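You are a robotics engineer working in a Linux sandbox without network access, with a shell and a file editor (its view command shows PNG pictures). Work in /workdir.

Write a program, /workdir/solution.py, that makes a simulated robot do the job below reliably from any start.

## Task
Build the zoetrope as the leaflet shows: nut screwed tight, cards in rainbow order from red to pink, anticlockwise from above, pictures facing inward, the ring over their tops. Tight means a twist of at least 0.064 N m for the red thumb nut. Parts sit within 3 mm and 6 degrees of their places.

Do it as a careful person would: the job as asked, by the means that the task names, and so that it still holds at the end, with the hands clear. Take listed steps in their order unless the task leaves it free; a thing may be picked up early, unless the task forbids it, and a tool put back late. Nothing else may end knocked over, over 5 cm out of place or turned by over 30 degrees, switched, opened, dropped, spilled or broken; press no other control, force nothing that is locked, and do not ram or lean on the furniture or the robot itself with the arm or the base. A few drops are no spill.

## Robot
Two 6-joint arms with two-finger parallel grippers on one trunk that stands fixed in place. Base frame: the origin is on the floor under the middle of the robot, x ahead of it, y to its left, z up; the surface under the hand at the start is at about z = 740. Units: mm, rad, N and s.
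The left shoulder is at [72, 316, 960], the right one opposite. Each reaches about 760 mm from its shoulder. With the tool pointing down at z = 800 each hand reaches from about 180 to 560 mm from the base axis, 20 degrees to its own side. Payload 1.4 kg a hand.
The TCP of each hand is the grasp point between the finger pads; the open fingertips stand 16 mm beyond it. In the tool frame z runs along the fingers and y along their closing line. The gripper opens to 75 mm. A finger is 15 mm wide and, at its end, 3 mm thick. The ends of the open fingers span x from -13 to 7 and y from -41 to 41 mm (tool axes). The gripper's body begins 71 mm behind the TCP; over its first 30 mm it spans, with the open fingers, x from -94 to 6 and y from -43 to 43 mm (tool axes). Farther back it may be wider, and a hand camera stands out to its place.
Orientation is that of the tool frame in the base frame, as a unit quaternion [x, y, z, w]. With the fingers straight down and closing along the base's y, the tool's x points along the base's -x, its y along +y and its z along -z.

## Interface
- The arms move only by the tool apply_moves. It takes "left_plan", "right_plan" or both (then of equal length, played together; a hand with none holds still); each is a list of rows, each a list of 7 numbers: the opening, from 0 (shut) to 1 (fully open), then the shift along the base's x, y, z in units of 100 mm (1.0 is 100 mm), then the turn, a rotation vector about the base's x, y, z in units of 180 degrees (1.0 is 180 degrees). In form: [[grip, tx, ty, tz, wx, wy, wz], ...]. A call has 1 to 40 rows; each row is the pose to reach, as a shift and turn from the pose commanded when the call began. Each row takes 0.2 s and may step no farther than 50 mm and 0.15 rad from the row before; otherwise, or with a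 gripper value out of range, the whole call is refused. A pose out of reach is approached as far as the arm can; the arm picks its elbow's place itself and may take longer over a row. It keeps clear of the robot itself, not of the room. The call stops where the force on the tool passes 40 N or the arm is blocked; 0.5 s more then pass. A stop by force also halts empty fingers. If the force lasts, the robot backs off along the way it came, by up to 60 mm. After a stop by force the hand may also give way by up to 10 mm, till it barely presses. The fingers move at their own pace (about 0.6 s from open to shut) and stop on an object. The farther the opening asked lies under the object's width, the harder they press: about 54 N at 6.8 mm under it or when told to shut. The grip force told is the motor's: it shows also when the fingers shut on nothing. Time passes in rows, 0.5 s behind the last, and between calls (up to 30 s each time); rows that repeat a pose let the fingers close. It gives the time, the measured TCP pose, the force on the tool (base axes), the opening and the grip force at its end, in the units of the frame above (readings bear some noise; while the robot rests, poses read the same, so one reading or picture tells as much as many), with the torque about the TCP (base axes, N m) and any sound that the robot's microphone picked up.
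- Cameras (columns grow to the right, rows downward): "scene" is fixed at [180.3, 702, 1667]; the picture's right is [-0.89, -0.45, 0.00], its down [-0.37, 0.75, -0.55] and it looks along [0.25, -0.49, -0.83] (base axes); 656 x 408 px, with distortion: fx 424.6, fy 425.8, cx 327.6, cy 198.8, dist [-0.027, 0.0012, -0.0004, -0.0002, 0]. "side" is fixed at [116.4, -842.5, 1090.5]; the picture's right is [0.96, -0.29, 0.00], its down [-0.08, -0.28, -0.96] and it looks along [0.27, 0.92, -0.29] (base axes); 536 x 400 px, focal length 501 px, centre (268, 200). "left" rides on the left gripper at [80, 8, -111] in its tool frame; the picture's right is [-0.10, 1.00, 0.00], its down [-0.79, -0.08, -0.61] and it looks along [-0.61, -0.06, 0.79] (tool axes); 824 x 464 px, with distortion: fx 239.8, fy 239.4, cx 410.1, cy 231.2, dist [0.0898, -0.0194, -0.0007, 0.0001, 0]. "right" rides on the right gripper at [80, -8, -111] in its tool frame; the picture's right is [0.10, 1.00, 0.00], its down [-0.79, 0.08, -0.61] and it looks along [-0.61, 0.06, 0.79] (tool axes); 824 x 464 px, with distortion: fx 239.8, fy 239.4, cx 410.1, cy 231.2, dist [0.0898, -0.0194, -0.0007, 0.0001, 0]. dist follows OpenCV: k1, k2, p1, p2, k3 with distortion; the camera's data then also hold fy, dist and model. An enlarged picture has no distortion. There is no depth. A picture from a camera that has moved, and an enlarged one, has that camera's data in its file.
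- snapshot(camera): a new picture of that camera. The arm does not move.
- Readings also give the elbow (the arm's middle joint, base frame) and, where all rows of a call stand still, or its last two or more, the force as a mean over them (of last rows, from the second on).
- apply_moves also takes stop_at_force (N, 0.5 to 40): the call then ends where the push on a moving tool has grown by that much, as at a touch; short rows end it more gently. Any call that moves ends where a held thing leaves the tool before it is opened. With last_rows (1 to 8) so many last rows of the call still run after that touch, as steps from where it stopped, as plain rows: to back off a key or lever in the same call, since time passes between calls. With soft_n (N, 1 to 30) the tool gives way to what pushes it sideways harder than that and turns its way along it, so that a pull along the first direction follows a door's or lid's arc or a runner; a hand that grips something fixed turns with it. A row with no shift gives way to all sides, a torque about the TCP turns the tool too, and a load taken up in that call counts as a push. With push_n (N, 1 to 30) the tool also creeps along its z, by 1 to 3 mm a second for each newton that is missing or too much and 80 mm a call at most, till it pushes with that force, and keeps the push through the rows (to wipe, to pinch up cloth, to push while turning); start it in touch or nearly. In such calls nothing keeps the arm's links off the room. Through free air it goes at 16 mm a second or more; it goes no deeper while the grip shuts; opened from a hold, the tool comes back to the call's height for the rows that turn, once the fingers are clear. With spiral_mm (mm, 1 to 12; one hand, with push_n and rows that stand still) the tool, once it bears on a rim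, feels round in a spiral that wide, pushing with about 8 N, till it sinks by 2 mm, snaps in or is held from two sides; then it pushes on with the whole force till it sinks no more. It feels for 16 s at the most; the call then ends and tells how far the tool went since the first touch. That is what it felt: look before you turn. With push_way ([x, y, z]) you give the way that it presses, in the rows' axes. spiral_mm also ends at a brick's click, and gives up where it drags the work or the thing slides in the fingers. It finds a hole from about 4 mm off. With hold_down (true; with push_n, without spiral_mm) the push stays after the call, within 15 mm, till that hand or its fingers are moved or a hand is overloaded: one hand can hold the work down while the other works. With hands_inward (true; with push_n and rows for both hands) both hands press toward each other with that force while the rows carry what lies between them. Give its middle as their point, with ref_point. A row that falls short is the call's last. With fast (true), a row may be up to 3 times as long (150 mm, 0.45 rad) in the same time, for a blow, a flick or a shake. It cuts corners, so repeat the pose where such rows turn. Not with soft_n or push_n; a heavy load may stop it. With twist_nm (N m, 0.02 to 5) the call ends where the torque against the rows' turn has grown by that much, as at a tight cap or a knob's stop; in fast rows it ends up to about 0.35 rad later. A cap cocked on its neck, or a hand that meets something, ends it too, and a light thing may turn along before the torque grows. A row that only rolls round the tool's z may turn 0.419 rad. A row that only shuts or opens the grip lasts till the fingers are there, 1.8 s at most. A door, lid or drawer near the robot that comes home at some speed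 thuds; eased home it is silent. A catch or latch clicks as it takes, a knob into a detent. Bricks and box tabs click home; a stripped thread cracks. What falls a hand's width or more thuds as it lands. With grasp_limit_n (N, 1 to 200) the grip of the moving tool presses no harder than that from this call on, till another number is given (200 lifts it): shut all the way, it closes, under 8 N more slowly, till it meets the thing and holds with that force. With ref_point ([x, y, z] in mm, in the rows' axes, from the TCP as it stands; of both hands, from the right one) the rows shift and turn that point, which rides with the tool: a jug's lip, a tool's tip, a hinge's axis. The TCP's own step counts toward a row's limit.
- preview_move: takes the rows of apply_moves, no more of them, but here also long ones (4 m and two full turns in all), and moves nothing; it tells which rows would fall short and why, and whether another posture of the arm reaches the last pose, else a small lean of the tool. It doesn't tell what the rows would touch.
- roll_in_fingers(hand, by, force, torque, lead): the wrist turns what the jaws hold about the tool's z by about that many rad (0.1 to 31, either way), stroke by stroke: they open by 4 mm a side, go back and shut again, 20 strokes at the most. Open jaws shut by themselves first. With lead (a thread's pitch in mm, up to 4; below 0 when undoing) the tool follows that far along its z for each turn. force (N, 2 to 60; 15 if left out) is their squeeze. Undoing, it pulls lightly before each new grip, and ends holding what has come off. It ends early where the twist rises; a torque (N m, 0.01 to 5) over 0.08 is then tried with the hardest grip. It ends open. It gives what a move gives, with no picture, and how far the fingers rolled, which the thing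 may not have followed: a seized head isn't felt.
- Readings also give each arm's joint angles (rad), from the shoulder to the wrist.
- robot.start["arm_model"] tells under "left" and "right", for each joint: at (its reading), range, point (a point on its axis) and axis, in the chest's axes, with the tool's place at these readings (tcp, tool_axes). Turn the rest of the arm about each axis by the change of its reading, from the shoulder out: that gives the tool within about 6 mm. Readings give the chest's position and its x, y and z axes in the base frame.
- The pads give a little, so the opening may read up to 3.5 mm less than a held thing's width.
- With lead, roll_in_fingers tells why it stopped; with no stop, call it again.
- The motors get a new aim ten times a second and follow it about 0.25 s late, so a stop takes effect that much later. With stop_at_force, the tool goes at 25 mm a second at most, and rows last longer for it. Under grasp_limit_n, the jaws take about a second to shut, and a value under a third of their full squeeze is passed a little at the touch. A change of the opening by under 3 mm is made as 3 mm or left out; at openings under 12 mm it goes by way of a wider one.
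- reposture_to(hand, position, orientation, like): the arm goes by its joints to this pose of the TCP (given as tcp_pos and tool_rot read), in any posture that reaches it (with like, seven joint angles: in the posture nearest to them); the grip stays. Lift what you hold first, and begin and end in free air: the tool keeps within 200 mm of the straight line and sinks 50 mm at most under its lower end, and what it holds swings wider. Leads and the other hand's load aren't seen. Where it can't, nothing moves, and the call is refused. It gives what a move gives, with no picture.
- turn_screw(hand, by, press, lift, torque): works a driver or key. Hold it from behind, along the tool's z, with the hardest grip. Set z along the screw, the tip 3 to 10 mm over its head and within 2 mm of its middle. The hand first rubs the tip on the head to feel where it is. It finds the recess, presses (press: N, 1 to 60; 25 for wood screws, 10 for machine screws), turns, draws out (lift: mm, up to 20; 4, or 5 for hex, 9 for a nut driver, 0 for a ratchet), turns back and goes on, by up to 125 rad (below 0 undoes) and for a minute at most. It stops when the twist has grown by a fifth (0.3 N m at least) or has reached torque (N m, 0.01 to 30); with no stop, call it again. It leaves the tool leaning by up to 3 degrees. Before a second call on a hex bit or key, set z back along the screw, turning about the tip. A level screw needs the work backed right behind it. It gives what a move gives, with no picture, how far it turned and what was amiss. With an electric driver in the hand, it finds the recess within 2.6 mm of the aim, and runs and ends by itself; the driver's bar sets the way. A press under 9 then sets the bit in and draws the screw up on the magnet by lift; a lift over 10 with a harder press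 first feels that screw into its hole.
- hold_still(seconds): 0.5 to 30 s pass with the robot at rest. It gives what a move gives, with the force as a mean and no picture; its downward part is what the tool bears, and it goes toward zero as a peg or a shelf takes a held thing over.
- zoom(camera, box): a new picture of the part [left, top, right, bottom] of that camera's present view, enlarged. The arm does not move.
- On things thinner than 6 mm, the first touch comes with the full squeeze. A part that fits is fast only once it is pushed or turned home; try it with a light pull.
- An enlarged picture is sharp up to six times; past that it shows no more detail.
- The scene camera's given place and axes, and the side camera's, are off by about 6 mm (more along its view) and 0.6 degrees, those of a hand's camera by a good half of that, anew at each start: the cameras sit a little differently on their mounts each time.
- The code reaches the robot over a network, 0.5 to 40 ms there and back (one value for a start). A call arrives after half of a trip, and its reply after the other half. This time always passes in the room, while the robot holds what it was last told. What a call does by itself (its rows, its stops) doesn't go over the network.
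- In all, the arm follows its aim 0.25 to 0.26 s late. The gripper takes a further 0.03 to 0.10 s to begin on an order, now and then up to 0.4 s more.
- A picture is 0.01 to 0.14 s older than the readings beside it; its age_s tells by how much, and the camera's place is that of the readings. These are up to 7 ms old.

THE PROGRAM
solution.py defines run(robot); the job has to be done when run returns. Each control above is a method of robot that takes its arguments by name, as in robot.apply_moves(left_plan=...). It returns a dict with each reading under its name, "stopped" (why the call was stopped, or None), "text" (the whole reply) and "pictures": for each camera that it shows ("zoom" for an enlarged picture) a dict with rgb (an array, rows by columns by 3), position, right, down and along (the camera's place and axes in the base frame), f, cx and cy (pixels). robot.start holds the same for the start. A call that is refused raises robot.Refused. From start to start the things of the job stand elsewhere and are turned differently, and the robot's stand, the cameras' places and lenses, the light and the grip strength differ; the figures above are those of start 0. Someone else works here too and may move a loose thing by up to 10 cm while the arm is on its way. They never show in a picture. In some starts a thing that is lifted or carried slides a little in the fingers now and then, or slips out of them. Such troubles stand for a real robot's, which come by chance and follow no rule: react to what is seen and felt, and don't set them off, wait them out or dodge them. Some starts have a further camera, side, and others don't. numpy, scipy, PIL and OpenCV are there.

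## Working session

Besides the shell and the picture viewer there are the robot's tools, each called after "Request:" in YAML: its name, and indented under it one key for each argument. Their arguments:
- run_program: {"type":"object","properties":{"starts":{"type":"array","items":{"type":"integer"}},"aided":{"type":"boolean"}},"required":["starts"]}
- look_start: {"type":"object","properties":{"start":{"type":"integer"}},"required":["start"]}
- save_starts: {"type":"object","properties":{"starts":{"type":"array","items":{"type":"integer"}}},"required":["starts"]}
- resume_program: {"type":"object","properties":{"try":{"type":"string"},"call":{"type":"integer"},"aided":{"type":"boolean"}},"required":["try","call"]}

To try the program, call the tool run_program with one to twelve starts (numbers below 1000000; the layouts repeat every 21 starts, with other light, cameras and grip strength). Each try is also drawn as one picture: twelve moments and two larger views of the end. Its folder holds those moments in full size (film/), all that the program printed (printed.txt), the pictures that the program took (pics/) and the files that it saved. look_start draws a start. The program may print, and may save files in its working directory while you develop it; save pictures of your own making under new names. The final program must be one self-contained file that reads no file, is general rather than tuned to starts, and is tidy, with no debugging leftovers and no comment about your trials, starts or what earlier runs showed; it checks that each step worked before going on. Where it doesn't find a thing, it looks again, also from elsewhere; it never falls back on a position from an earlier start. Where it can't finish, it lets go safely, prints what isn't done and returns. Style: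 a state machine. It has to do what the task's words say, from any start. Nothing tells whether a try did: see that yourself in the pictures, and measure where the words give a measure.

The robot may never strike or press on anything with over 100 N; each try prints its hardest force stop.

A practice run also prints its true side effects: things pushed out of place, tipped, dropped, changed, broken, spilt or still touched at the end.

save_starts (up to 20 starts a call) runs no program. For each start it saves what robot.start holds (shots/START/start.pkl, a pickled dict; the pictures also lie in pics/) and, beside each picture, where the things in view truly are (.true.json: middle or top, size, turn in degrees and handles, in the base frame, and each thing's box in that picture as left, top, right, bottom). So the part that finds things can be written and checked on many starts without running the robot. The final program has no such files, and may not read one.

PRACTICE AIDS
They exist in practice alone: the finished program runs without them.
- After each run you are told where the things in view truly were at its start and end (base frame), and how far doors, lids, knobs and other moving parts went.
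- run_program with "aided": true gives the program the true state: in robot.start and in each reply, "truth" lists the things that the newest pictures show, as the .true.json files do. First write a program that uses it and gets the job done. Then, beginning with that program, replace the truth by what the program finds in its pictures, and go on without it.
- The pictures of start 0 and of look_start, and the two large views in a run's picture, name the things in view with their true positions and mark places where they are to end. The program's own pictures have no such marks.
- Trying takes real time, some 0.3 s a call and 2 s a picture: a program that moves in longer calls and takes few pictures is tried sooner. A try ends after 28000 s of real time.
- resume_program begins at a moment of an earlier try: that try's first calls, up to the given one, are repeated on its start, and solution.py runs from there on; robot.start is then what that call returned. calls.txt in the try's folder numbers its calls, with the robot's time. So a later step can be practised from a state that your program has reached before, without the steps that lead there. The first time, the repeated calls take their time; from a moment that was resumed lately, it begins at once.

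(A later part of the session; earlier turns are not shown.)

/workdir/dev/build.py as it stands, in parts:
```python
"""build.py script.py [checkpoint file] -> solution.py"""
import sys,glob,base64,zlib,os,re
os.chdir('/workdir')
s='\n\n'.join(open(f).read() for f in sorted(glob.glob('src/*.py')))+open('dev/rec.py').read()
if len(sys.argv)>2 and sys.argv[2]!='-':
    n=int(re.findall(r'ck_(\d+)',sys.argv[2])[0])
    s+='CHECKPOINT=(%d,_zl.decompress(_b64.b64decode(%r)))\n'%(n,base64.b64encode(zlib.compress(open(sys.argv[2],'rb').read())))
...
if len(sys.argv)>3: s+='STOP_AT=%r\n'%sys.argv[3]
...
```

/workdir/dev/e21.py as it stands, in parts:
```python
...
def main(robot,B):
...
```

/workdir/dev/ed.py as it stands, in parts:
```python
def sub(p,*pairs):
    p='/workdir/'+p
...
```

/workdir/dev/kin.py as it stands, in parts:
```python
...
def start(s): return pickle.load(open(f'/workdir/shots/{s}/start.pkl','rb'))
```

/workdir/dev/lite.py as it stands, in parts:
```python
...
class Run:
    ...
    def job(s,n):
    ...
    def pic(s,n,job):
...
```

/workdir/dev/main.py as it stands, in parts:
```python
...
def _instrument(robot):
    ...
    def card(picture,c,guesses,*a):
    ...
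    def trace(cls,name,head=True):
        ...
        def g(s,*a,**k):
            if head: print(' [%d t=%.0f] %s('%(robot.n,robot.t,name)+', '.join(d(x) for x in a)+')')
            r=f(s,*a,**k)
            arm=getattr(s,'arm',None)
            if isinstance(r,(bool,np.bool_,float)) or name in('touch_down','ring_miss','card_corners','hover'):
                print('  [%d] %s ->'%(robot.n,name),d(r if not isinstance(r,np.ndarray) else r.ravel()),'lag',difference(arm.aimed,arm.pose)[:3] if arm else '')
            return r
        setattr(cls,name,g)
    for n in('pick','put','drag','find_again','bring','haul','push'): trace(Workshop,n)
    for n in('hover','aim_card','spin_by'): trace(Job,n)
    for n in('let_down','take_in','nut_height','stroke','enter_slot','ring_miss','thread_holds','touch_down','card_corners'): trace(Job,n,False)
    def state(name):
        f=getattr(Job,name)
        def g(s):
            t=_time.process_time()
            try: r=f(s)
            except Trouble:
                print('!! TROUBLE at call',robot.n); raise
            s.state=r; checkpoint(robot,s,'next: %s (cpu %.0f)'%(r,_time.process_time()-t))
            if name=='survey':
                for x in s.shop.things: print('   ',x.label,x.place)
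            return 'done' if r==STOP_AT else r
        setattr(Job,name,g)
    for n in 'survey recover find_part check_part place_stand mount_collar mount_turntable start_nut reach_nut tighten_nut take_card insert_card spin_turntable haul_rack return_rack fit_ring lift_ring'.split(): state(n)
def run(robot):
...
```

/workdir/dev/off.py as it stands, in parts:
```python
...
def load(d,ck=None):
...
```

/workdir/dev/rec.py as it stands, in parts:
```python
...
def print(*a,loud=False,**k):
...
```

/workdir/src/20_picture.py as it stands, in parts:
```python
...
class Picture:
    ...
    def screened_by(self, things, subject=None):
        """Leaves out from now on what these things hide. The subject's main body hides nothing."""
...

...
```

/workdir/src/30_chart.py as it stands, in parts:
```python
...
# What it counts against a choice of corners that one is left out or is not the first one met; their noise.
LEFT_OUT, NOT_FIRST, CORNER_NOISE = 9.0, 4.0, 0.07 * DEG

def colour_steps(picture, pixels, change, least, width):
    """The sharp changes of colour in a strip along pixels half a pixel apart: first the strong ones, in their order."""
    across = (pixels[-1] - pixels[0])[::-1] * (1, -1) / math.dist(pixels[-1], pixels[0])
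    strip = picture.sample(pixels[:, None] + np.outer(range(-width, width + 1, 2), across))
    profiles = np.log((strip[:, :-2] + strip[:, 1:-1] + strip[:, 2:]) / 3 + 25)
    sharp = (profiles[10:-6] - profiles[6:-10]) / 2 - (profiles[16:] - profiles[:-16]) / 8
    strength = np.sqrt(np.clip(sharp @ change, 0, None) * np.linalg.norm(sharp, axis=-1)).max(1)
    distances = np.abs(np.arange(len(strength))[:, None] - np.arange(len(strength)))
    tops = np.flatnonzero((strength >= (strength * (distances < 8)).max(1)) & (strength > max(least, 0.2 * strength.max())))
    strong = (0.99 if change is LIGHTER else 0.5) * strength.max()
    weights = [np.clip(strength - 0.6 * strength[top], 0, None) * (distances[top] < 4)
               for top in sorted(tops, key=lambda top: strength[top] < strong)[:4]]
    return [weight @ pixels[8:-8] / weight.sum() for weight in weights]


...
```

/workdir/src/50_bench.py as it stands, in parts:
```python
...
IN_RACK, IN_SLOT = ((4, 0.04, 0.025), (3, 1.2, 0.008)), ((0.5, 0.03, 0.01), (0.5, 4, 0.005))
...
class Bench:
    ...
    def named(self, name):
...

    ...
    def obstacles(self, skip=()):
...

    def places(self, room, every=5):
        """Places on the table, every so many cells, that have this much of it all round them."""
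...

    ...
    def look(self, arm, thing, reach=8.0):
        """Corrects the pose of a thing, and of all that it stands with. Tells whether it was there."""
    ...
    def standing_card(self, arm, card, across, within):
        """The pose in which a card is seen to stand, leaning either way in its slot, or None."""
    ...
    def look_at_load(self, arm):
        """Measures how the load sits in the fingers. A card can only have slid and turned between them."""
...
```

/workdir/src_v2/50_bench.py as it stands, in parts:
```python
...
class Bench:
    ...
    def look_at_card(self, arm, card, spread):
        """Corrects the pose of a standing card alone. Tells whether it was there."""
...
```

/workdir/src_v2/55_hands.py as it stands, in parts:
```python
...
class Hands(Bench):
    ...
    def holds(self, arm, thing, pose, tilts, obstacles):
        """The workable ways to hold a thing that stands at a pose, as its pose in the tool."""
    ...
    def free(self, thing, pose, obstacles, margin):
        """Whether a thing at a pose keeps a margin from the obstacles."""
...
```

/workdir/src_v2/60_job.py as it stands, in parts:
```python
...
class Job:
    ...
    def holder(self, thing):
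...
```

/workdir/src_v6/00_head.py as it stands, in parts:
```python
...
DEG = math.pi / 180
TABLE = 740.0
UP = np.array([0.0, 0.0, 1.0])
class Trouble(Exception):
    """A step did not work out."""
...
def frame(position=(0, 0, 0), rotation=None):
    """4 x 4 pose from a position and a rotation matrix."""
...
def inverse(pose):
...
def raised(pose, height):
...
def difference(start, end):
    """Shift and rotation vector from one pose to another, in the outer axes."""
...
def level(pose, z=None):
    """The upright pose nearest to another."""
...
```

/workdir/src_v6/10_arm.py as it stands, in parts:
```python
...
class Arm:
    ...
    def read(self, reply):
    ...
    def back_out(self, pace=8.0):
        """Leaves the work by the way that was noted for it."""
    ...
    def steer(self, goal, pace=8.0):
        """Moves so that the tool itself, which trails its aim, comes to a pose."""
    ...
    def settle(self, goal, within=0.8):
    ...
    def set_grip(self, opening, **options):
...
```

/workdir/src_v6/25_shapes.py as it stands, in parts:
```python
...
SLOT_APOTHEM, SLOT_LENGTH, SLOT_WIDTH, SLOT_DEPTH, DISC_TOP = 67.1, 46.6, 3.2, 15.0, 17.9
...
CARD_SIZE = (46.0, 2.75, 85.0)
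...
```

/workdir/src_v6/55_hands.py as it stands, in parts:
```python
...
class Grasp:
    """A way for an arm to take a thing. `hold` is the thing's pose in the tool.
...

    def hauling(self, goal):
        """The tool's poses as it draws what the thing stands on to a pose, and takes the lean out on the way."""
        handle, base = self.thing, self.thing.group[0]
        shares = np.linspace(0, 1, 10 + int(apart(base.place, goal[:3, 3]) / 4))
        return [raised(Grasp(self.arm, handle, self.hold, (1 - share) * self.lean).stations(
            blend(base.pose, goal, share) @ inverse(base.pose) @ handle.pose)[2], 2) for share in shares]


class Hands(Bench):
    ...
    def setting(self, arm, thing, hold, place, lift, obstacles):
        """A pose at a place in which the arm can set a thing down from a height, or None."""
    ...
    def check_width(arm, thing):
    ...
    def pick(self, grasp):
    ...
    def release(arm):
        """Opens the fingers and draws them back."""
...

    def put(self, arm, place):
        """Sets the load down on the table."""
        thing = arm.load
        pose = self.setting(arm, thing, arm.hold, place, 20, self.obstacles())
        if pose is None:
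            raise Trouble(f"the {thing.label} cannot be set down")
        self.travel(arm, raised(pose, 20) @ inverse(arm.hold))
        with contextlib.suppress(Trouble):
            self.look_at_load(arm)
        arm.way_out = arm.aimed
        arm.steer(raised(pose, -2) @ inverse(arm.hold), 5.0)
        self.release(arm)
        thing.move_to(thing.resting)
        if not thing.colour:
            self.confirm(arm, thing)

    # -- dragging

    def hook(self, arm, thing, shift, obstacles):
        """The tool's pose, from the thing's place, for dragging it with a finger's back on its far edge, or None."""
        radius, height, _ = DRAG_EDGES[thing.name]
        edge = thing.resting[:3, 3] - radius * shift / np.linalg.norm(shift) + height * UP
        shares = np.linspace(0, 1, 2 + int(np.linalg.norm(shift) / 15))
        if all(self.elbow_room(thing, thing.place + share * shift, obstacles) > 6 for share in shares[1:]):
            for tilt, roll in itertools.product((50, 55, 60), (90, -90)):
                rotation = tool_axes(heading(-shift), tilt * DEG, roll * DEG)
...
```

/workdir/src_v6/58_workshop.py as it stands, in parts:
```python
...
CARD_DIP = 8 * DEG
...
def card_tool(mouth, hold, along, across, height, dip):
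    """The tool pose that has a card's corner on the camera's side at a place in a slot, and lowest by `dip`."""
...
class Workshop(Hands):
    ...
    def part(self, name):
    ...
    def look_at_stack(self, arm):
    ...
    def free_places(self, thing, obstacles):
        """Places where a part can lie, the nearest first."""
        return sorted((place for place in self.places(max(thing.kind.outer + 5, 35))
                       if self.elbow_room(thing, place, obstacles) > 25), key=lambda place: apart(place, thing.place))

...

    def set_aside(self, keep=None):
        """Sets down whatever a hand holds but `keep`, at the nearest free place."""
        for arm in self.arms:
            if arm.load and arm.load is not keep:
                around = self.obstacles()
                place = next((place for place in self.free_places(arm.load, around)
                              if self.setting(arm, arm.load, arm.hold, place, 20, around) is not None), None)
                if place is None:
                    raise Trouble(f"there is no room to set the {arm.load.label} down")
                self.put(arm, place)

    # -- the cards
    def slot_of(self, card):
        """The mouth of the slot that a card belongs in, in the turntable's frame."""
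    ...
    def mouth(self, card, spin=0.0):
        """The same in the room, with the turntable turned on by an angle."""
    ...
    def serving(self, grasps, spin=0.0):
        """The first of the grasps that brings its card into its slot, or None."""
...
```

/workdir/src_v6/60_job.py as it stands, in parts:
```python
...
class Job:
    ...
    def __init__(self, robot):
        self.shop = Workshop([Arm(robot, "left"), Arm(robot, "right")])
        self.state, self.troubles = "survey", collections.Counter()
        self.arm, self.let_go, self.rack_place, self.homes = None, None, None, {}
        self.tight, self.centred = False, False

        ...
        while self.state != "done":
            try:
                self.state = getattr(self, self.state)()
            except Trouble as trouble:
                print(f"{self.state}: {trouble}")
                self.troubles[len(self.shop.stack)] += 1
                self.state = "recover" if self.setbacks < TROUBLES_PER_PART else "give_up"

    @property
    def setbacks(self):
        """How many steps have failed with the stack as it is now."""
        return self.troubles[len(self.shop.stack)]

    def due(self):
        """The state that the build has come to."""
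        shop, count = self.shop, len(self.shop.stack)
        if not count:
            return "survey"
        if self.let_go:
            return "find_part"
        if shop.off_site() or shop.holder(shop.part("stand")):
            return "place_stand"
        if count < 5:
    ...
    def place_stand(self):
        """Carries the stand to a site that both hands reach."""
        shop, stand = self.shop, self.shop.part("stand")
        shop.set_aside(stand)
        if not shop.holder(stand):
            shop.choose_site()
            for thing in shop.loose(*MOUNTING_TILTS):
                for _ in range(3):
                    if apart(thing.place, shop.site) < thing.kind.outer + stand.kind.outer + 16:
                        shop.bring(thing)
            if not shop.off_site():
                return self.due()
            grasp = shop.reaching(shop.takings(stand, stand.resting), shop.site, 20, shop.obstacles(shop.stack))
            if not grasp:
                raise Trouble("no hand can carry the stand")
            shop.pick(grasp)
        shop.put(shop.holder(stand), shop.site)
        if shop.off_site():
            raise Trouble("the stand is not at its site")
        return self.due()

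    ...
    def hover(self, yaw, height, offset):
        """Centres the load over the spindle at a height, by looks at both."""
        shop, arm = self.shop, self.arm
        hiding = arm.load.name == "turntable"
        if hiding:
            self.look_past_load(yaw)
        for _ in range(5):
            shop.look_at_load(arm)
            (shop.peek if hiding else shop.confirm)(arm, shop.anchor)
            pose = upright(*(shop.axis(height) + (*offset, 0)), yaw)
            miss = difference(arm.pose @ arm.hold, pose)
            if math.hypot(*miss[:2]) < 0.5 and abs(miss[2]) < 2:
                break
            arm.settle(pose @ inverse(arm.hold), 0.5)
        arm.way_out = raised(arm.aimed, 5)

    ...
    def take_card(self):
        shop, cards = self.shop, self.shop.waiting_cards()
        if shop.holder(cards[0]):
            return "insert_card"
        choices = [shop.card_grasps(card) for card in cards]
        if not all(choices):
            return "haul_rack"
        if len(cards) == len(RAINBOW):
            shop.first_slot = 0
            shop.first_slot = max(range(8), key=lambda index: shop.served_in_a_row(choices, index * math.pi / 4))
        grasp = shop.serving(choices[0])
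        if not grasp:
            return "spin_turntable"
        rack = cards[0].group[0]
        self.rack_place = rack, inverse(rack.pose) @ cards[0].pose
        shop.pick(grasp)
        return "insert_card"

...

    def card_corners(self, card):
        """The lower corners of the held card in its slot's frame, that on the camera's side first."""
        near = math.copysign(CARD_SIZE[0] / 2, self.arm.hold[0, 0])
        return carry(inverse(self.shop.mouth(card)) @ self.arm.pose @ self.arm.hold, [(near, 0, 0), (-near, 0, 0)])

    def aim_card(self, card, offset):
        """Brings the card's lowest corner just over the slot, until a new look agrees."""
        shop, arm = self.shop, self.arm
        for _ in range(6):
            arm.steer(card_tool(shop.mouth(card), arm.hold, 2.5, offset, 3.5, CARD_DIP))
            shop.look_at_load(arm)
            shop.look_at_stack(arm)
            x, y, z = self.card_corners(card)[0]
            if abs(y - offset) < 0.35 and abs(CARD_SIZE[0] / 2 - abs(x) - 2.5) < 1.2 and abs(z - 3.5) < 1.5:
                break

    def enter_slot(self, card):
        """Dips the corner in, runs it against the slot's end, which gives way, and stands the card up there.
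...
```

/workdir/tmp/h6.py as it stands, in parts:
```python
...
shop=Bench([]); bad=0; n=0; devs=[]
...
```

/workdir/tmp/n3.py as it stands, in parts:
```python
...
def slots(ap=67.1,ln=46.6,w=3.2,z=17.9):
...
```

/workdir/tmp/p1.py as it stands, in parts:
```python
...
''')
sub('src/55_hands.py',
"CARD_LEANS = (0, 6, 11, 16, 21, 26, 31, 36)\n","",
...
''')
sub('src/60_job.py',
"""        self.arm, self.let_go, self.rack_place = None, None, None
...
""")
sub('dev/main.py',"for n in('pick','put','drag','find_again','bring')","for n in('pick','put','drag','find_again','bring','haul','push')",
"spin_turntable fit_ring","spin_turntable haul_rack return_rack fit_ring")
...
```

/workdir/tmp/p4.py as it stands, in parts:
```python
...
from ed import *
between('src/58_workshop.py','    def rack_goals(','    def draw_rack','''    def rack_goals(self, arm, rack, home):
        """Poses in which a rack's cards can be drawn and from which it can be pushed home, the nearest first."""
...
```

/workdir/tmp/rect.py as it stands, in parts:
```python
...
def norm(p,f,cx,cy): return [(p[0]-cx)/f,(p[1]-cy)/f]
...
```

View /workdir/tmp/m.png

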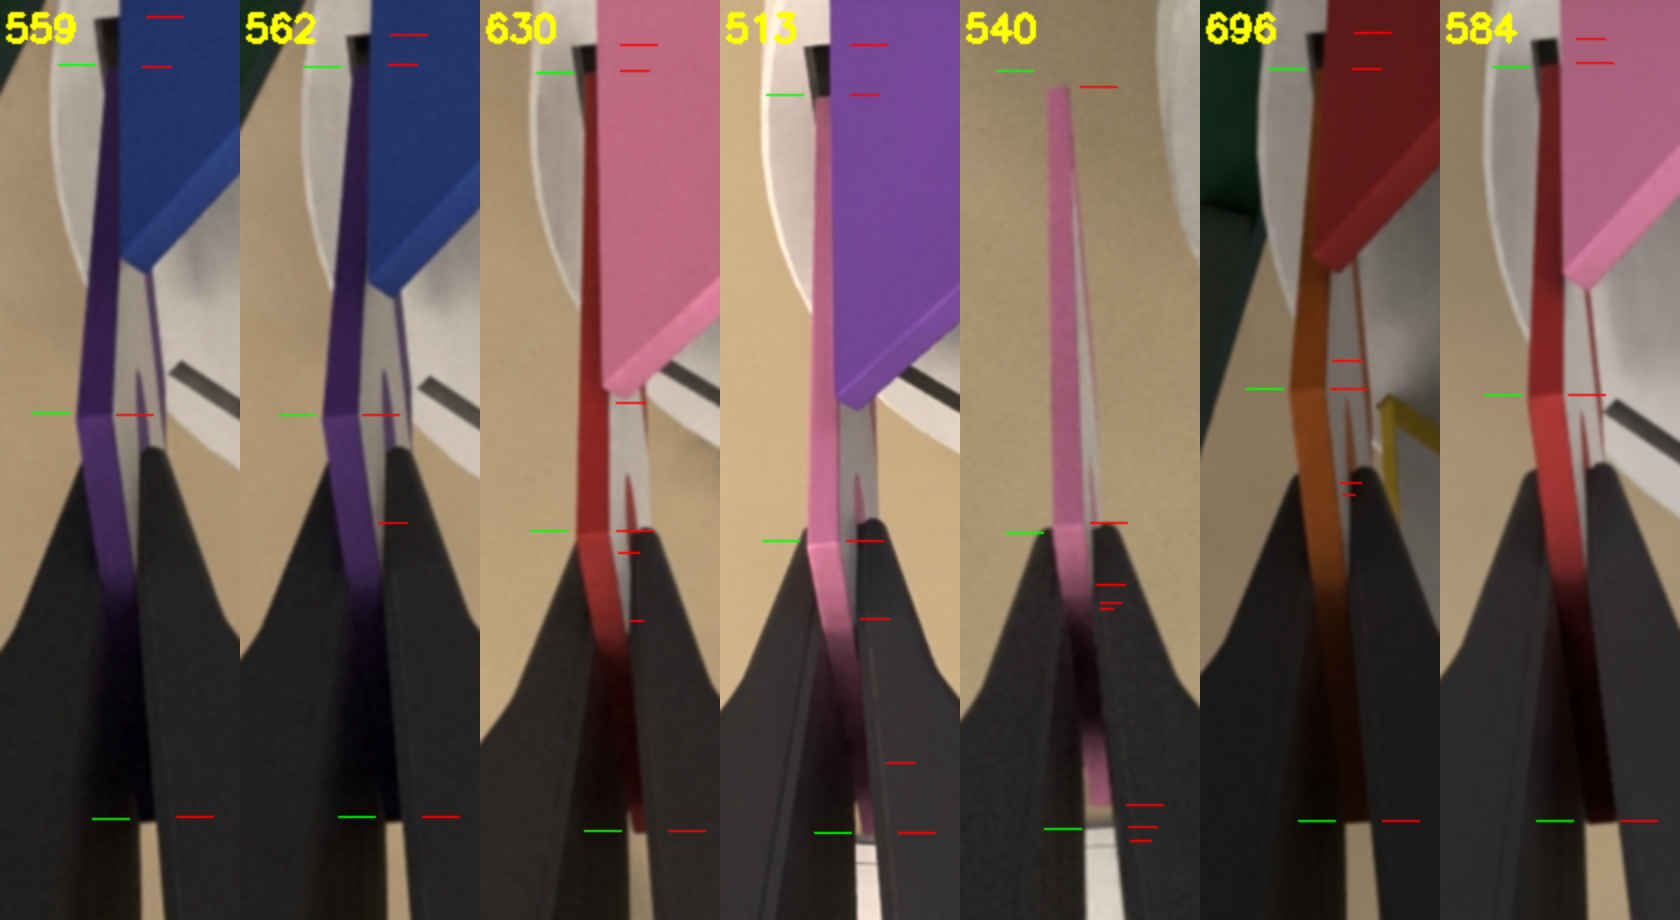

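```bash
cd /workdir && sed -i 's/strong = (0.99 if change is LIGHTER else 0.5) \* strength.max()/strong = (0.99 if change is LIGHTER else 0.25) * strength.max()/; s/LEFT_OUT, NOT_FIRST, CORNER_NOISE = 9.0, 4.0,/LEFT_OUT, NOT_FIRST, CORNER_NOISE = 9.0, 3.0,/' src/30_chart.py && python3 tmp/h6.py
cat > tmp/h9.py <<'EOF'
"""standing cards: replay fits"""
import sys; sys.path.insert(0,'/workdir/dev')
from lite import *
import off
rows=[]
for name in sys.argv[1:]:
    R=Run(name)
    for m in re.finditer(r'\[(\d+)\] fit standing_card (\w+) step \[(.*?)\] \[(.*?)\] share (\S+)',R.trace):
        n=int(m[1]); job=R.job(n); shop=job.shop; card=[c for c in shop.named('card') if c.colour==m[2]][0]
        p=R.pic(n,job); arm=p.arm
        # the look before it
        before=re.findall(r'\[(\d+)\] fit (?:look|slots) ',R.trace[:m.start()])[-1]
        inslot=job.state=='check_part'
        if card in shop.stack and not inslot: continue
        base=shop.part('turntable') if inslot else card.group[0]
        q=R.pic(int(before),job); shop.close_up=lambda a,t,*x:q.screened_by(shop.things,t); shop.look(arm,base)
        if inslot: card.pose=base.pose@shop.slot_of(card)@frame(-SLOT_DEPTH*UP)
        shop.close_up=lambda a,t,*x:p.screened_by(shop.things,t)
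        pose=shop.standing_card(arm,card,*(IN_SLOT if inslot else IN_RACK))
        d=difference(np.eye(4),inverse(level(card.pose)@frame(7*UP))@pose@frame(7*UP)) if pose is not None else np.full(6,np.nan)
        old=np.array(m[3].split(),float); rows.append(np.r_[inslot,old,d[:3]])
        if not np.abs(old-d[:3]).max()<1.0 or abs(d[2])>2.5: print(name,n,m[2],'slot' if inslot else 'rack','old',old,'new',d[:3],d[3:]/DEG)
rows=np.array(rows)
for k in (0,1): r=rows[rows[:,0]==k]; print('slot' if k else 'rack',len(r),'mean',np.nanmean(r[:,1:],0),'sd',np.nanstd(r[:,1:],0))
EOF
python3 tmp/h9.py 042_start53 042_start44 042_start59 042_start29 041_start25 041_start32 041_start38
```

```text
042_start53 pink 540 -2.5  2.6 -1.4 | 544 -3.2  7.1  0.1 | 547 -3.3  7.5  0.2 | 550 -3.1  1.4  3.0 | 553  nan  nan  nan
042_start59 yellow 488 -1.1  0.9  0.4 | 492 -0.1 -1.6  0.3 | 495 -0.0 -1.7  0.3 | 498 -0.0 -1.6  0.3 | 501  0.0 -1.7  0.3
carries flagged 2 of 55 rms [0.23 0.41 0.22] max [1.03 3.43 2.85]
042_start53 329 purple rack old [0.23 5.43 2.35] new [-1.01  3.68  0.41] [-0.22 -0.58  0.57]
042_start53 332 purple rack old [-0.13  3.85  1.58] new [ 1.27  1.76 -0.2 ] [-1.22 -0.21  0.12]
042_start53 493 purple rack old [ 3.8  -0.35 -2.86] new [ 2.8  -0.07 -1.62] [0.54 0.47 0.09]
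042_start53 531 pink rack old [-0.01  0.52  6.02] new [ 3.17  0.39 -0.37] [-1.32  0.31  0.19]
042_start44 574 pink slot old [-0.46  0.45 -2.14] new [-0.24  0.43 -0.72] [-1.12 -0.17 -0.42]
041_start32 362 orange rack old [-1.26  0.67 -1.3 ] new [-0.22  1.01 -0.6 ] [-1.46 -0.39  0.19]
041_start32 576 pink rack old [0.78 0.29 1.76] new [ 1.73  0.17 -0.31] [-1.68  0.21  0.24]
041_start38 389 green rack old [-1.12  0.06 -1.3 ] new [ 2.51  0.08 -1.34] [-3.82 -0.18  0.14]
rack 81 mean [-0.4   0.26 -0.6  -0.14  0.22 -0.45] sd [1.17 0.84 1.23 1.05 0.61 0.52]
slot 53 mean [-0.02 -0.   -0.9  -0.03 -0.   -0.9 ] sd [0.33 0.24 0.61 0.33 0.24 0.66]
```

```bash
cd /workdir && python3 - <<'EOF'
import re,glob,numpy as np
z=[]
for f in glob.glob('runs/04[012]_start*/trace.txt'):
    t=open(f).read()
    for m in re.finditer(r'aim_card\((.*?)\)\n(.*?)enter_slot',t,re.S):
        l=[float(x.split()[2]) for x in re.findall(r'card_corners -> .*? lag \[(.*?)\]',m[2])][:-2]
        if l: z+=l
        if l and max(l)>2.5: print(f,m[1],l)
z=np.array(z); print(len(z),np.percentile(z,[0,1,5,50,95,99,100]))
EOF
sed -n 366,400p runs/042_start53/trace.txt | cut -c1-200
```

```text
437 [-2.54   -2.022  -1.598  -0.16    1.302   1.7548  2.26  ]
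   [531] fit standing_card pink step [-0.01  0.52  6.02] [-1.39 -0.37  0.24] share 0.78
== checkpoint 538 t=782 next: insert_card (cpu 1)
   [540] fit look_at_load pink step [ 1.09  0.53 -1.32] [ 0.05 -1.45 -0.04] share 0.97
   [541] fit look turntable step [1.32 0.29 2.42] [ 0.08 -0.05 -0.  ] share 1.00 at [458.1  149.16 794.42]
   [541] fit slots share 1.00 at [458.74 149.53 793.62] yaw -37.1
 [542 t=791] aim_card(pink card, 0)
   [544] fit look_at_load pink step [-7.19  0.95  9.8 ] [ 0.15 -2.46 -0.07] share 0.85
   [545] fit look turntable step [-0.52  0.42  2.21] [-0.11  0.07 -0.  ] share 1.00 at [458.45 150.11 794.21]
   [545] fit slots share 1.00 at [458.69 150.41 793.78] yaw -37.1
  [545] card_corners -> [-25.78  -0.59  13.74  19.45  -0.63  22.08] lag [0.35 0.55 0.33]
   [547] fit look_at_load pink step [-0.12  1.16  5.05] [-0.65 -7.2  -0.14] share 0.73
   [548] fit look turntable step [-0.66  0.14  1.04] [-0.03  0.24 -0.  ] share 0.96 at [457.95 150.73 793.04]
   [548] fit slots share 0.97 at [458.6  150.96 792.43] yaw -35.2
  [548] card_corners -> [-15.08  -0.1   12.17  29.24  -1.27  24.44] lag [-0.57  0.59  2.92]
   [550] fit look_at_load pink step [1.57 1.01 0.98] [-0.63 -7.35 -0.11] share 0.74
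   [551] fit look turntable step [-1.23 -0.98  1.1 ] [ 0.01  0.11 -0.  ] share 0.62 at [456.55 151.31 793.1 ]
   [551] fit slots share 0.95 at [457.47 151.25 792.11] yaw -33.9
  [551] card_corners -> [-14.03  -0.7    9.63  30.4   -1.87  21.48] lag [-4.1  -0.05  8.76]
   [553] fit look_at_load pink step [-2.03  1.26 -4.72] [ 0.57  3.26 -0.11] share 0.15
!! TROUBLE at call 553
insert_card: the pink card does not sit well in the fingers
== checkpoint 555 t=800 next: take_card (cpu 0)
== checkpoint 555 t=800 next: insert_card (cpu 0)
!! TROUBLE at call 555
insert_card: the left arm cannot reach its next pose
 [556 t=800] find_again(turntable)
   [561] fit look turntable step [ 3.35 -2.5   3.37] [-0.26  0.1   0.  ] share 1.00 at [458.49 147.61 795.37]
   [561] fit slots share 1.00 at [458.89 147.69 794.98] yaw -34.3
 [561 t=813] find_again(ring)
   [564] fit look ring step [2.67 0.84 0.24] [-0.29  0.22 -0.  ] share 1.00 at [ 514.11 -323.35  740.24]
== checkpoint 564 t=817 next: take_card (cpu 0)
== checkpoint 564 t=817 next: insert_card (cpu 0)
!! TROUBLE at call 564
insert_card: the left arm cannot reach its next pose
== checkpoint 565 t=818 next: take_card (cpu 0)
```

```bash
cd /workdir && cat > tmp/e4.py <<'EOF'
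import sys; sys.path.insert(0,'/workdir/dev')
from ed import *
sub('src/55_hands.py','''    def put(self, arm, place):
        """Sets the load down on the table."""
        thing = arm.load
''','''    def set_down(self, arm, place):
        """Stands the load on the table and keeps hold of it."""
        thing = arm.load
''','''        arm.steer(raised(pose, -2) @ inverse(arm.hold), 5.0)
        self.release(arm)
''','''        arm.steer(raised(pose, -2) @ inverse(arm.hold), 5.0)

    def put(self, arm, place):
        thing = arm.load
        self.set_down(arm, place)
        self.release(arm)
''','''    # -- dragging
''','''    def regrip(self, grasp, place):
        """Stands a held card on the table between the loosened fingers, and takes it as was meant."""
        arm = grasp.arm
        self.set_down(arm, place)
        tool = level(arm.pose @ arm.hold, TABLE) @ inverse(grasp.hold)
        arm.set_grip(8)
        arm.steer(tool, 4.0)
        arm.settle(tool)
        arm.set_grip(0)
        arm.hold, arm.way_out = grasp.hold, raised(tool, 20)
        arm.back_out()
        self.check_width(arm, arm.load)

    # -- dragging
''','''    def hauling(self, goal):''','''    @property
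    def slipped(self):
        """Whether the thing has slid or turned far from this hold."""
        step = difference(*(hold @ frame((self.thing.kind.floor + 6) * UP) for hold in (self.hold, self.arm.hold)))
        return np.linalg.norm(step[:3]) > 10 or np.linalg.norm(step[3:]) > 12 * DEG

    def hauling(self, goal):''')
sub('src/58_workshop.py','''        return sorted((place for place in self.places(max(thing.kind.outer + 5, 35))
''','''        return sorted((place for place in self.places(max(CARD_SIZE[2] if thing.colour else thing.kind.outer, 30) + 5)
''','''    def set_aside(self, keep=None):
        """Sets down whatever a hand holds but `keep`, at the nearest free place."""
        for arm in self.arms:
            if arm.load and arm.load is not keep:
                around = self.obstacles()
                place = next((place for place in self.free_places(arm.load, around)
                              if self.setting(arm, arm.load, arm.hold, place, 20, around) is not None), None)
                if place is None:
                    raise Trouble(f"there is no room to set the {arm.load.label} down")
                self.put(arm, place)
''','''    def room_for_load(self, arm, *holds):
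        """The nearest free place at which a hand can set its load down with each of these holds."""
        around = self.obstacles()
        for place in self.free_places(arm.load, around):
            if all(self.setting(arm, arm.load, hold, place, 20, around) is not None for hold in holds):
                return place
        raise Trouble(f"there is no room to set the {arm.load.label} down")

    def set_aside(self, keep=None):
        """Sets down whatever a hand holds but `keep`."""
        for arm in self.arms:
            if arm.load and arm.load is not keep:
                self.put(arm, self.room_for_load(arm, arm.hold))
''')
sub('src/60_job.py','''        self.arm, self.let_go, self.rack_place, self.homes = None, None, None, {}
''','''        self.arm, self.grasp, self.let_go, self.rack_place, self.homes = None, None, None, None, {}
''','''        if shop.holder(cards[0]):
            return "insert_card"
''','''        if shop.holder(cards[0]):
            return "regrip_card" if self.grasp.slipped or self.setbacks > 1 else "insert_card"
''','''        grasp = shop.serving(choices[0])
        if not grasp:
''','''        self.grasp = shop.serving(choices[0])
        if not self.grasp:
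''','''        shop.pick(grasp)
        return "insert_card"
''','''        shop.pick(self.grasp)
        return "insert_card"

    def regrip_card(self):
        arm = self.grasp.arm
        self.shop.regrip(self.grasp, self.shop.room_for_load(arm, arm.hold, self.grasp.hold))
        return "insert_card"
''','''            shop.look_at_load(arm)
            shop.look_at_stack(arm)
            arm.way_out = card_tool(shop.mouth(card), arm.hold, 2.5, 0, 12, CARD_DIP)
            arm.steer(arm.way_out, 6.0)
            self.aim_card(card, offset)
            if self.enter_slot(card):
                break
''','''            self.look_at_card()
            arm.way_out = card_tool(shop.mouth(card), arm.hold, 2.5, 0, 12, CARD_DIP)
            arm.steer(arm.way_out, 6.0)
            if self.aim_card(card, offset) and self.enter_slot(card):
                break
''','''    def card_corners(self, card):''','''    def look_at_card(self):
        """Measures the held card and the slots."""
        self.shop.look_at_load(self.arm)
        if self.grasp.slipped:
            raise Trouble(f"the {self.grasp.thing.label} has slid in the fingers")
        self.shop.look_at_stack(self.arm)

    def card_corners(self, card):''','''        """Brings the card's lowest corner just over the slot, until a new look agrees."""''','''        """Brings the card's lowest corner just over the slot, until a new look agrees. Tells whether it hangs free."""''','''            shop.look_at_load(arm)
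            shop.look_at_stack(arm)
            x, y, z = self.card_corners(card)[0]
            if abs(y - offset) < 0.35 and abs(CARD_SIZE[0] / 2 - abs(x) - 2.5) < 1.2 and abs(z - 3.5) < 1.5:
                break
''','''            if arm.held_up > 2.8:
                return False
            self.look_at_card()
            x, y, z = self.card_corners(card)[0]
            if abs(y - offset) < 0.35 and abs(CARD_SIZE[0] / 2 - abs(x) - 2.5) < 1.2 and abs(z - 3.5) < 1.5:
                break
        return True
''')
sub('dev/main.py','take_card insert_card','take_card regrip_card insert_card',"for n in('pick',","for n in('regrip','pick',")
EOF
python3 tmp/e4.py && ls dev/y*.py | tail -3; cat dev/y1.py | head -20; cat tmp/f_r.txt | cut -c1-60 | grep -vc " OK "; wc -l tmp/f_r.txt; ls runs/042_start53/ck* | tail -8; grep -n "insert_card\|enter_slot\|aim_card" dev/fake.py
```

```text
dev/y1.py
STOP_AT='place_stand'
def EXPERIMENT(job,robot):
    shop=job.shop
    rack=max(shop.named('rack'),key=lambda r:r.place[0]); home=rack.pose.copy()
    co=Hands.close_on
    def close_on(s,g,*a):
        r=co(s,g,*a); robot.snapshot(camera='scene'); g.arm.snapshot(); print('  closed: lag',difference(g.arm.aimed,g.arm.pose)); return r
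    Hands.close_on=close_on
    for card in [c for c in shop.waiting_cards() if c in rack.group]:
        try:
            gs=shop.card_grasps(card); g=min(gs,key=lambda g:-abs(g.hold[2,2]))
            shop.pick(g); g.arm.snapshot()
            print('  lifted: lag',difference(g.arm.aimed,g.arm.pose),'hold',difference(g.hold,g.arm.hold))
            shop.travel(g.arm,g.arm.polar(-40*DEG,350,960)); g.arm.load=None; shop.things.remove(card); g.arm.set_grip(30)
            shop.find_again(rack); dd=difference(home,rack.pose); print('rack moved',dd[:3],dd[5]/DEG)
        except Trouble as t:
            print('trouble',t); job.withdraw()
0
15 tmp/f_r.txt
runs/042_start53/ck_0538.pkl
runs/042_start53/ck_0555.pkl
runs/042_start53/ck_0564.pkl
runs/042_start53/ck_0565.pkl
runs/042_start53/ck_0566.pkl
runs/042_start53/ck_0567.pkl
runs/042_start53/ck_0568.pkl
runs/042_start53/ck_0569.pkl
```

```bash
cd /workdir && pkill -f fake.py; python3 - <<'EOF'
import sys; sys.path.insert(0,'/workdir/dev')
from lite import *
R=Run('042_start53'); job=R.job(539); arm=job.shop.arms[0]
open('dev/y2.py','w').write('''_thaw=thaw
def thaw(b,r):
    job=_thaw(b,r); arm=job.shop.arms[0]; job.grasp=Grasp(arm,arm.load,np.array(%r)); job.state='take_card'
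    return job
''' % arm.hold.tolist())
EOF
python3 dev/build.py dev/y2.py runs/042_start53/ck_0555.pkl
```

```text
2809 lines
```

Request:
resume_program:
  try: "042_start53"
  call: 555

```text
start 53: the program ran to its end; ended at 962 s after 98 calls; force stops 6, the hardest at 47 N; side effects: zo pink is still touched; picture: runs/044_start53/film.png
truly, at the start (base frame, mm): spindle stand middle [472.0, 174.0, 797.0], turned -88.0 degrees; brass collar middle [530.0, 41.0, 746.0], turned 34.0 degrees; brass collar middle [585.0, 222.0, 746.0], turned -10.0 degrees; slotted turntable middle [709.0, 27.0, 760.0], turned -10.0 degrees; red picture card middle [460.0, 295.0, 788.0], turned 92.0 degrees; orange picture card middle [699.0, 243.0, 788.0], turned 111.0 degrees; yellow picture card middle [454.0, 427.0, 788.0], turned 92.0 degrees; green picture card middle [651.0, 366.0, 788.0], turned 111.0 degrees; teal picture card middle [722.0, 181.0, 788.0], turned 111.0 degrees; blue picture card middle [451.0, 493.0, 788.0], turned 92.0 degrees; purple picture card middle [675.0, 305.0, 788.0], turned 111.0 degrees; pink picture card middle [457.0, 361.0, 788.0], turned 92.0 degrees; black rim ring middle [510.0, -320.0, 748.0], turned -170.0 degrees; red thumb nut middle [743.0, -104.0, 747.0], turned 170.0 degrees; card rack middle [457.0, 394.0, 749.0], turned -88.0 degrees
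truly, at the end (base frame, mm): spindle stand middle [551.0, 74.0, 797.0], turned -166.0 degrees; brass collar middle [551.0, 74.0, 786.0], turned 44.0 degrees; brass collar middle [551.0, 74.0, 838.0], turned 85.0 degrees; slotted turntable middle [551.0, 74.0, 812.0], turned 49.0 degrees; red picture card middle [457.0, 332.0, 781.0], turned 179.0 degrees; orange picture card middle [645.0, 45.0, 787.0], turned 85.0 degrees; yellow picture card middle [546.0, 142.0, 838.0], turned -176.0 degrees; green picture card middle [499.0, 119.0, 838.0], turned -131.0 degrees; teal picture card middle [483.0, 70.0, 838.0], turned -86.0 degrees; blue picture card middle [506.0, 23.0, 838.0], turned -41.0 degrees; purple picture card middle [555.0, 6.0, 838.0], turned 4.0 degrees; pink picture card middle [283.0, 530.0, 941.0], turned 45.0 degrees; black rim ring middle [510.0, -320.0, 748.0], turned -170.0 degrees; red thumb nut middle [551.0, 74.0, 852.0], turned -80.0 degrees; card rack middle [456.0, 393.0, 749.0], turned -88.0 degrees
insert_card: the pink card does not sit well in the fingers
insert_card: the turntable is not where it was
regrip_card: the left arm was stopped: stopped in row 2 (left hand): the force on the tool passed its limit at 43 N (the readings are from after the stop); the commanded 
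regrip_card: the left arm was stopped: stopped in row 14 (left hand): the force on the tool passed its limit at 43 N (the readings are from after the stop); the commanded
regrip_card: the left arm was stopped: stopped in row 14 (left hand): the force on the tool passed its limit at 46 N (the readings are from after the stop); the commanded
regrip_card: the left arm was stopped: stopped in row 4 (left hand): the force on the tool passed its limit at 42 N (the readings are from after the stop); the commanded 
regrip_card: the left arm was stopped: stopped in row 9 (left hand): the force on the tool passed its limit at 46 N (the readings are from after the stop); the commanded 
Not done: the step 'take_card' and those after it.
give_up: the left arm was stopped: stopped in row 4 (left hand): the force on the tool passed its limit at 47 N (the readings are from after the stop); the commanded pose
```

```bash
cd /workdir; cut -c1-260 runs/044_start53/trace.txt | head -90
```

```text
== checkpoint 555 t=0 next: regrip_card (cpu 0)
 [555 t=0] regrip(left pink card tilt12 lean0, [495.  25. 740.])
   [559] fit look_at_load pink step [ 0.55  0.92 -1.88] [-0.07 -5.73 -0.13] share 0.97
== checkpoint 565 t=815 next: insert_card (cpu 1)
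   [567] fit look_at_load pink step [-1.47  1.39 -8.87] [ 1.02  1.   -0.08] share 0.28
!! TROUBLE at call 567
insert_card: the pink card does not sit well in the fingers
 [568 t=819] find_again(turntable)
   [573] fit look turntable step [ 4.17 -1.97  3.47] [-0.13  0.04  0.  ] share 1.00 at [459.47 147.59 795.47]
   [573] fit slots share 1.00 at [459.93 147.79 795.02] yaw -34.4
 [573 t=832] find_again(ring)
   [576] fit look ring step [2.46 0.74 0.37] [-0.26  0.23 -0.  ] share 1.00 at [ 513.9  -323.45  740.37]
== checkpoint 576 t=836 next: take_card (cpu 1)
== checkpoint 576 t=836 next: regrip_card (cpu 0)
 [576 t=836] regrip(left pink card tilt12 lean0, [495.  25. 740.])
   [581] fit look_at_load pink step [ 0.02  1.45 -3.03] [ 0.73  1.84 -0.1 ] share 0.31
== checkpoint 589 t=856 next: insert_card (cpu 1)
   [591] fit look_at_load pink step [7.75 0.68 2.15] [-0.16 -5.32 -0.11] share 0.87
   [592] fit look turntable step [-0.07  2.29  3.17] [-0.05 -0.02 -0.  ] share 1.00 at [460.84 149.58 795.17]
   [592] fit slots share 1.00 at [461.32 149.92 794.52] yaw -33.8
 [593 t=861] aim_card(pink card, 0)
   [595] fit look_at_load pink step [-0.65  0.89  0.52] [-0.49 -2.03 -0.06] share 0.94
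   [596] fit look turntable step [-0.19  0.19  2.51] [-0.25  0.09 -0.  ] share 0.84 at [461.04 150.07 794.51]
   [596] fit slots share 1.00 at [461.51 150.38 793.9 ] yaw -33.9
  [596] card_corners -> [-20.03  -0.06   4.19  25.28  -0.08  12.13] lag [-0.58  0.11 -0.15]
  [596] aim_card -> True lag [-0.58  0.11 -0.15]
  [596] card_corners -> [-20.03  -0.06   4.19  25.28  -0.08  12.13] lag [-0.58  0.11 -0.15]
   [599] fit look turntable step [-0.26  0.24 -0.18] [ 0.06  0.21 -0.  ] share 0.70 at [461.02 150.42 791.82]
   [599] fit slots share 1.00 at [461.29 150.57 791.4 ] yaw -35.8
  [599] card_corners -> [-23.04   0.26  -5.85  22.95   0.37  -5.05] lag [-0.61  0.27  1.07]
  [599] enter_slot -> False lag [-0.61  0.27  1.07]
   [604] fit look_at_load pink step [ 0.74  0.59 -0.89] [-1.08 -1.61 -0.03] share 0.85
   [605] fit look turntable step [-4.47 -7.04 -1.07] [-0.04  0.05  0.  ] share 0.19 at [453.21 147.72 790.93]
!! TROUBLE at call 605
insert_card: the turntable is not where it was
 [606 t=874] find_again(turntable)
   [612] fit look turntable step [ -7.4  -10.11  -0.55] [-0.01  0.02  0.  ] share 0.11 at [449.03 146.94 791.45]
   [613] fit look turntable step [15.96 15.45  1.27] [-0.02 -0.03  0.  ] share 0.22 at [779.25 111.15 793.27]
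   [614] fit look turntable step [ 1.25 14.72  0.03] [-0.08  0.05 -0.  ] share 0.17 at [800.51 -45.54 792.03]
   [615] fit look turntable step [ 4.33 13.49  0.92] [ 0.05 -0.01 -0.  ] share 0.21 at [813.83 -36.17 792.92]
   [618] fit look turntable step [ -8.41 -22.7   -1.22] [ 0.05  0.01 -0.  ] share 0.14 at [440.85 137.33 790.78]
   [619] fit look turntable step [ 1.45 -0.96  0.61] [0.   0.05 0.  ] share 0.14 at [786.73 139.17 792.61]
   [620] fit look turntable step [15.79  1.66  0.23] [ 0.3   0.08 -0.  ] share 0.41 at [799.89 132.9  792.23]
   [620] fit slots share 0.39 at [800.4  133.28 793.43] yaw -32.1
   [620] fit slots share 0.53 at [799.91 132.75 792.31] yaw -23.9
== checkpoint 620 t=890 next: take_card (cpu 2)
== checkpoint 620 t=890 next: regrip_card (cpu 0)
 [620 t=890] regrip(left pink card tilt12 lean0, [495.  55. 740.])
   [629] fit look_at_load pink step [ 3.65  0.43 -0.28] [-0.45 -0.97 -0.03] share 0.97
   [call 630] STOPPED stopped in row 2 (left hand): the force on the tool passed its limit at 43 N (the readings are from after the stop); the commanded pose is now the measured one
!! TROUBLE at call 630
regrip_card: the left arm was stopped: stopped in row 2 (left hand): the force on the tool passed its limit at 43 N (the readings are from after the stop); the commanded pose is now the measured one
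== checkpoint 632 t=912 next: take_card (cpu 0)
== checkpoint 632 t=912 next: regrip_card (cpu 0)
 [632 t=912] regrip(left pink card tilt12 lean0, [510.  55. 740.])
   [call 633] STOPPED stopped in row 14 (left hand): the force on the tool passed its limit at 43 N (the readings are from after the stop); the commanded pose is now the measured one
!! TROUBLE at call 633
regrip_card: the left arm was stopped: stopped in row 14 (left hand): the force on the tool passed its limit at 43 N (the readings are from after the stop); the commanded pose is now the measured one
== checkpoint 634 t=916 next: take_card (cpu 0)
== checkpoint 634 t=916 next: regrip_card (cpu 0)
 [634 t=916] regrip(left pink card tilt12 lean0, [525.  70. 740.])
   [call 635] STOPPED stopped in row 14 (left hand): the force on the tool passed its limit at 46 N (the readings are from after the stop); the commanded pose is now the measured one
!! TROUBLE at call 635
regrip_card: the left arm was stopped: stopped in row 14 (left hand): the force on the tool passed its limit at 46 N (the readings are from after the stop); the commanded pose is now the measured one
== checkpoint 636 t=921 next: take_card (cpu 0)
== checkpoint 636 t=921 next: regrip_card (cpu 0)
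 [636 t=921] regrip(left pink card tilt12 lean0, [510.  55. 740.])
   [640] fit look_at_load pink step [2.69 0.64 2.29] [-0.38  0.13 -0.04] share 0.59
   [call 641] STOPPED stopped in row 4 (left hand): the force on the tool passed its limit at 42 N (the readings are from after the stop); the commanded pose is now the measured one
!! TROUBLE at call 641
regrip_card: the left arm was stopped: stopped in row 4 (left hand): the force on the tool passed its limit at 42 N (the readings are from after the stop); the commanded pose is now the measured one
== checkpoint 643 t=933 next: take_card (cpu 0)
== checkpoint 643 t=933 next: regrip_card (cpu 0)
 [643 t=933] regrip(left pink card tilt12 lean0, [525.  70. 740.])
   [call 648] STOPPED stopped in row 9 (left hand): the force on the tool passed its limit at 46 N (the readings are from after the stop); the commanded pose is now the measured one
!! TROUBLE at call 648
regrip_card: the left arm was stopped: stopped in row 9 (left hand): the force on the tool passed its limit at 46 N (the readings are from after the stop); the commanded pose is now the measured one
Not done: the step 'take_card' and those after it.
 [649 t=950] put(left, [525.  70. 740.])
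   [call 650] STOPPED stopped in row 4 (left hand): the force on the tool passed its limit at 47 N (the readings are from after the stop); the commanded pose is now the measured one
give_up: the left arm was stopped: stopped in row 4 (left hand): the force on the tool passed its limit at 47 N (the readings are from after the stop); the commanded pose is now the measured one
```

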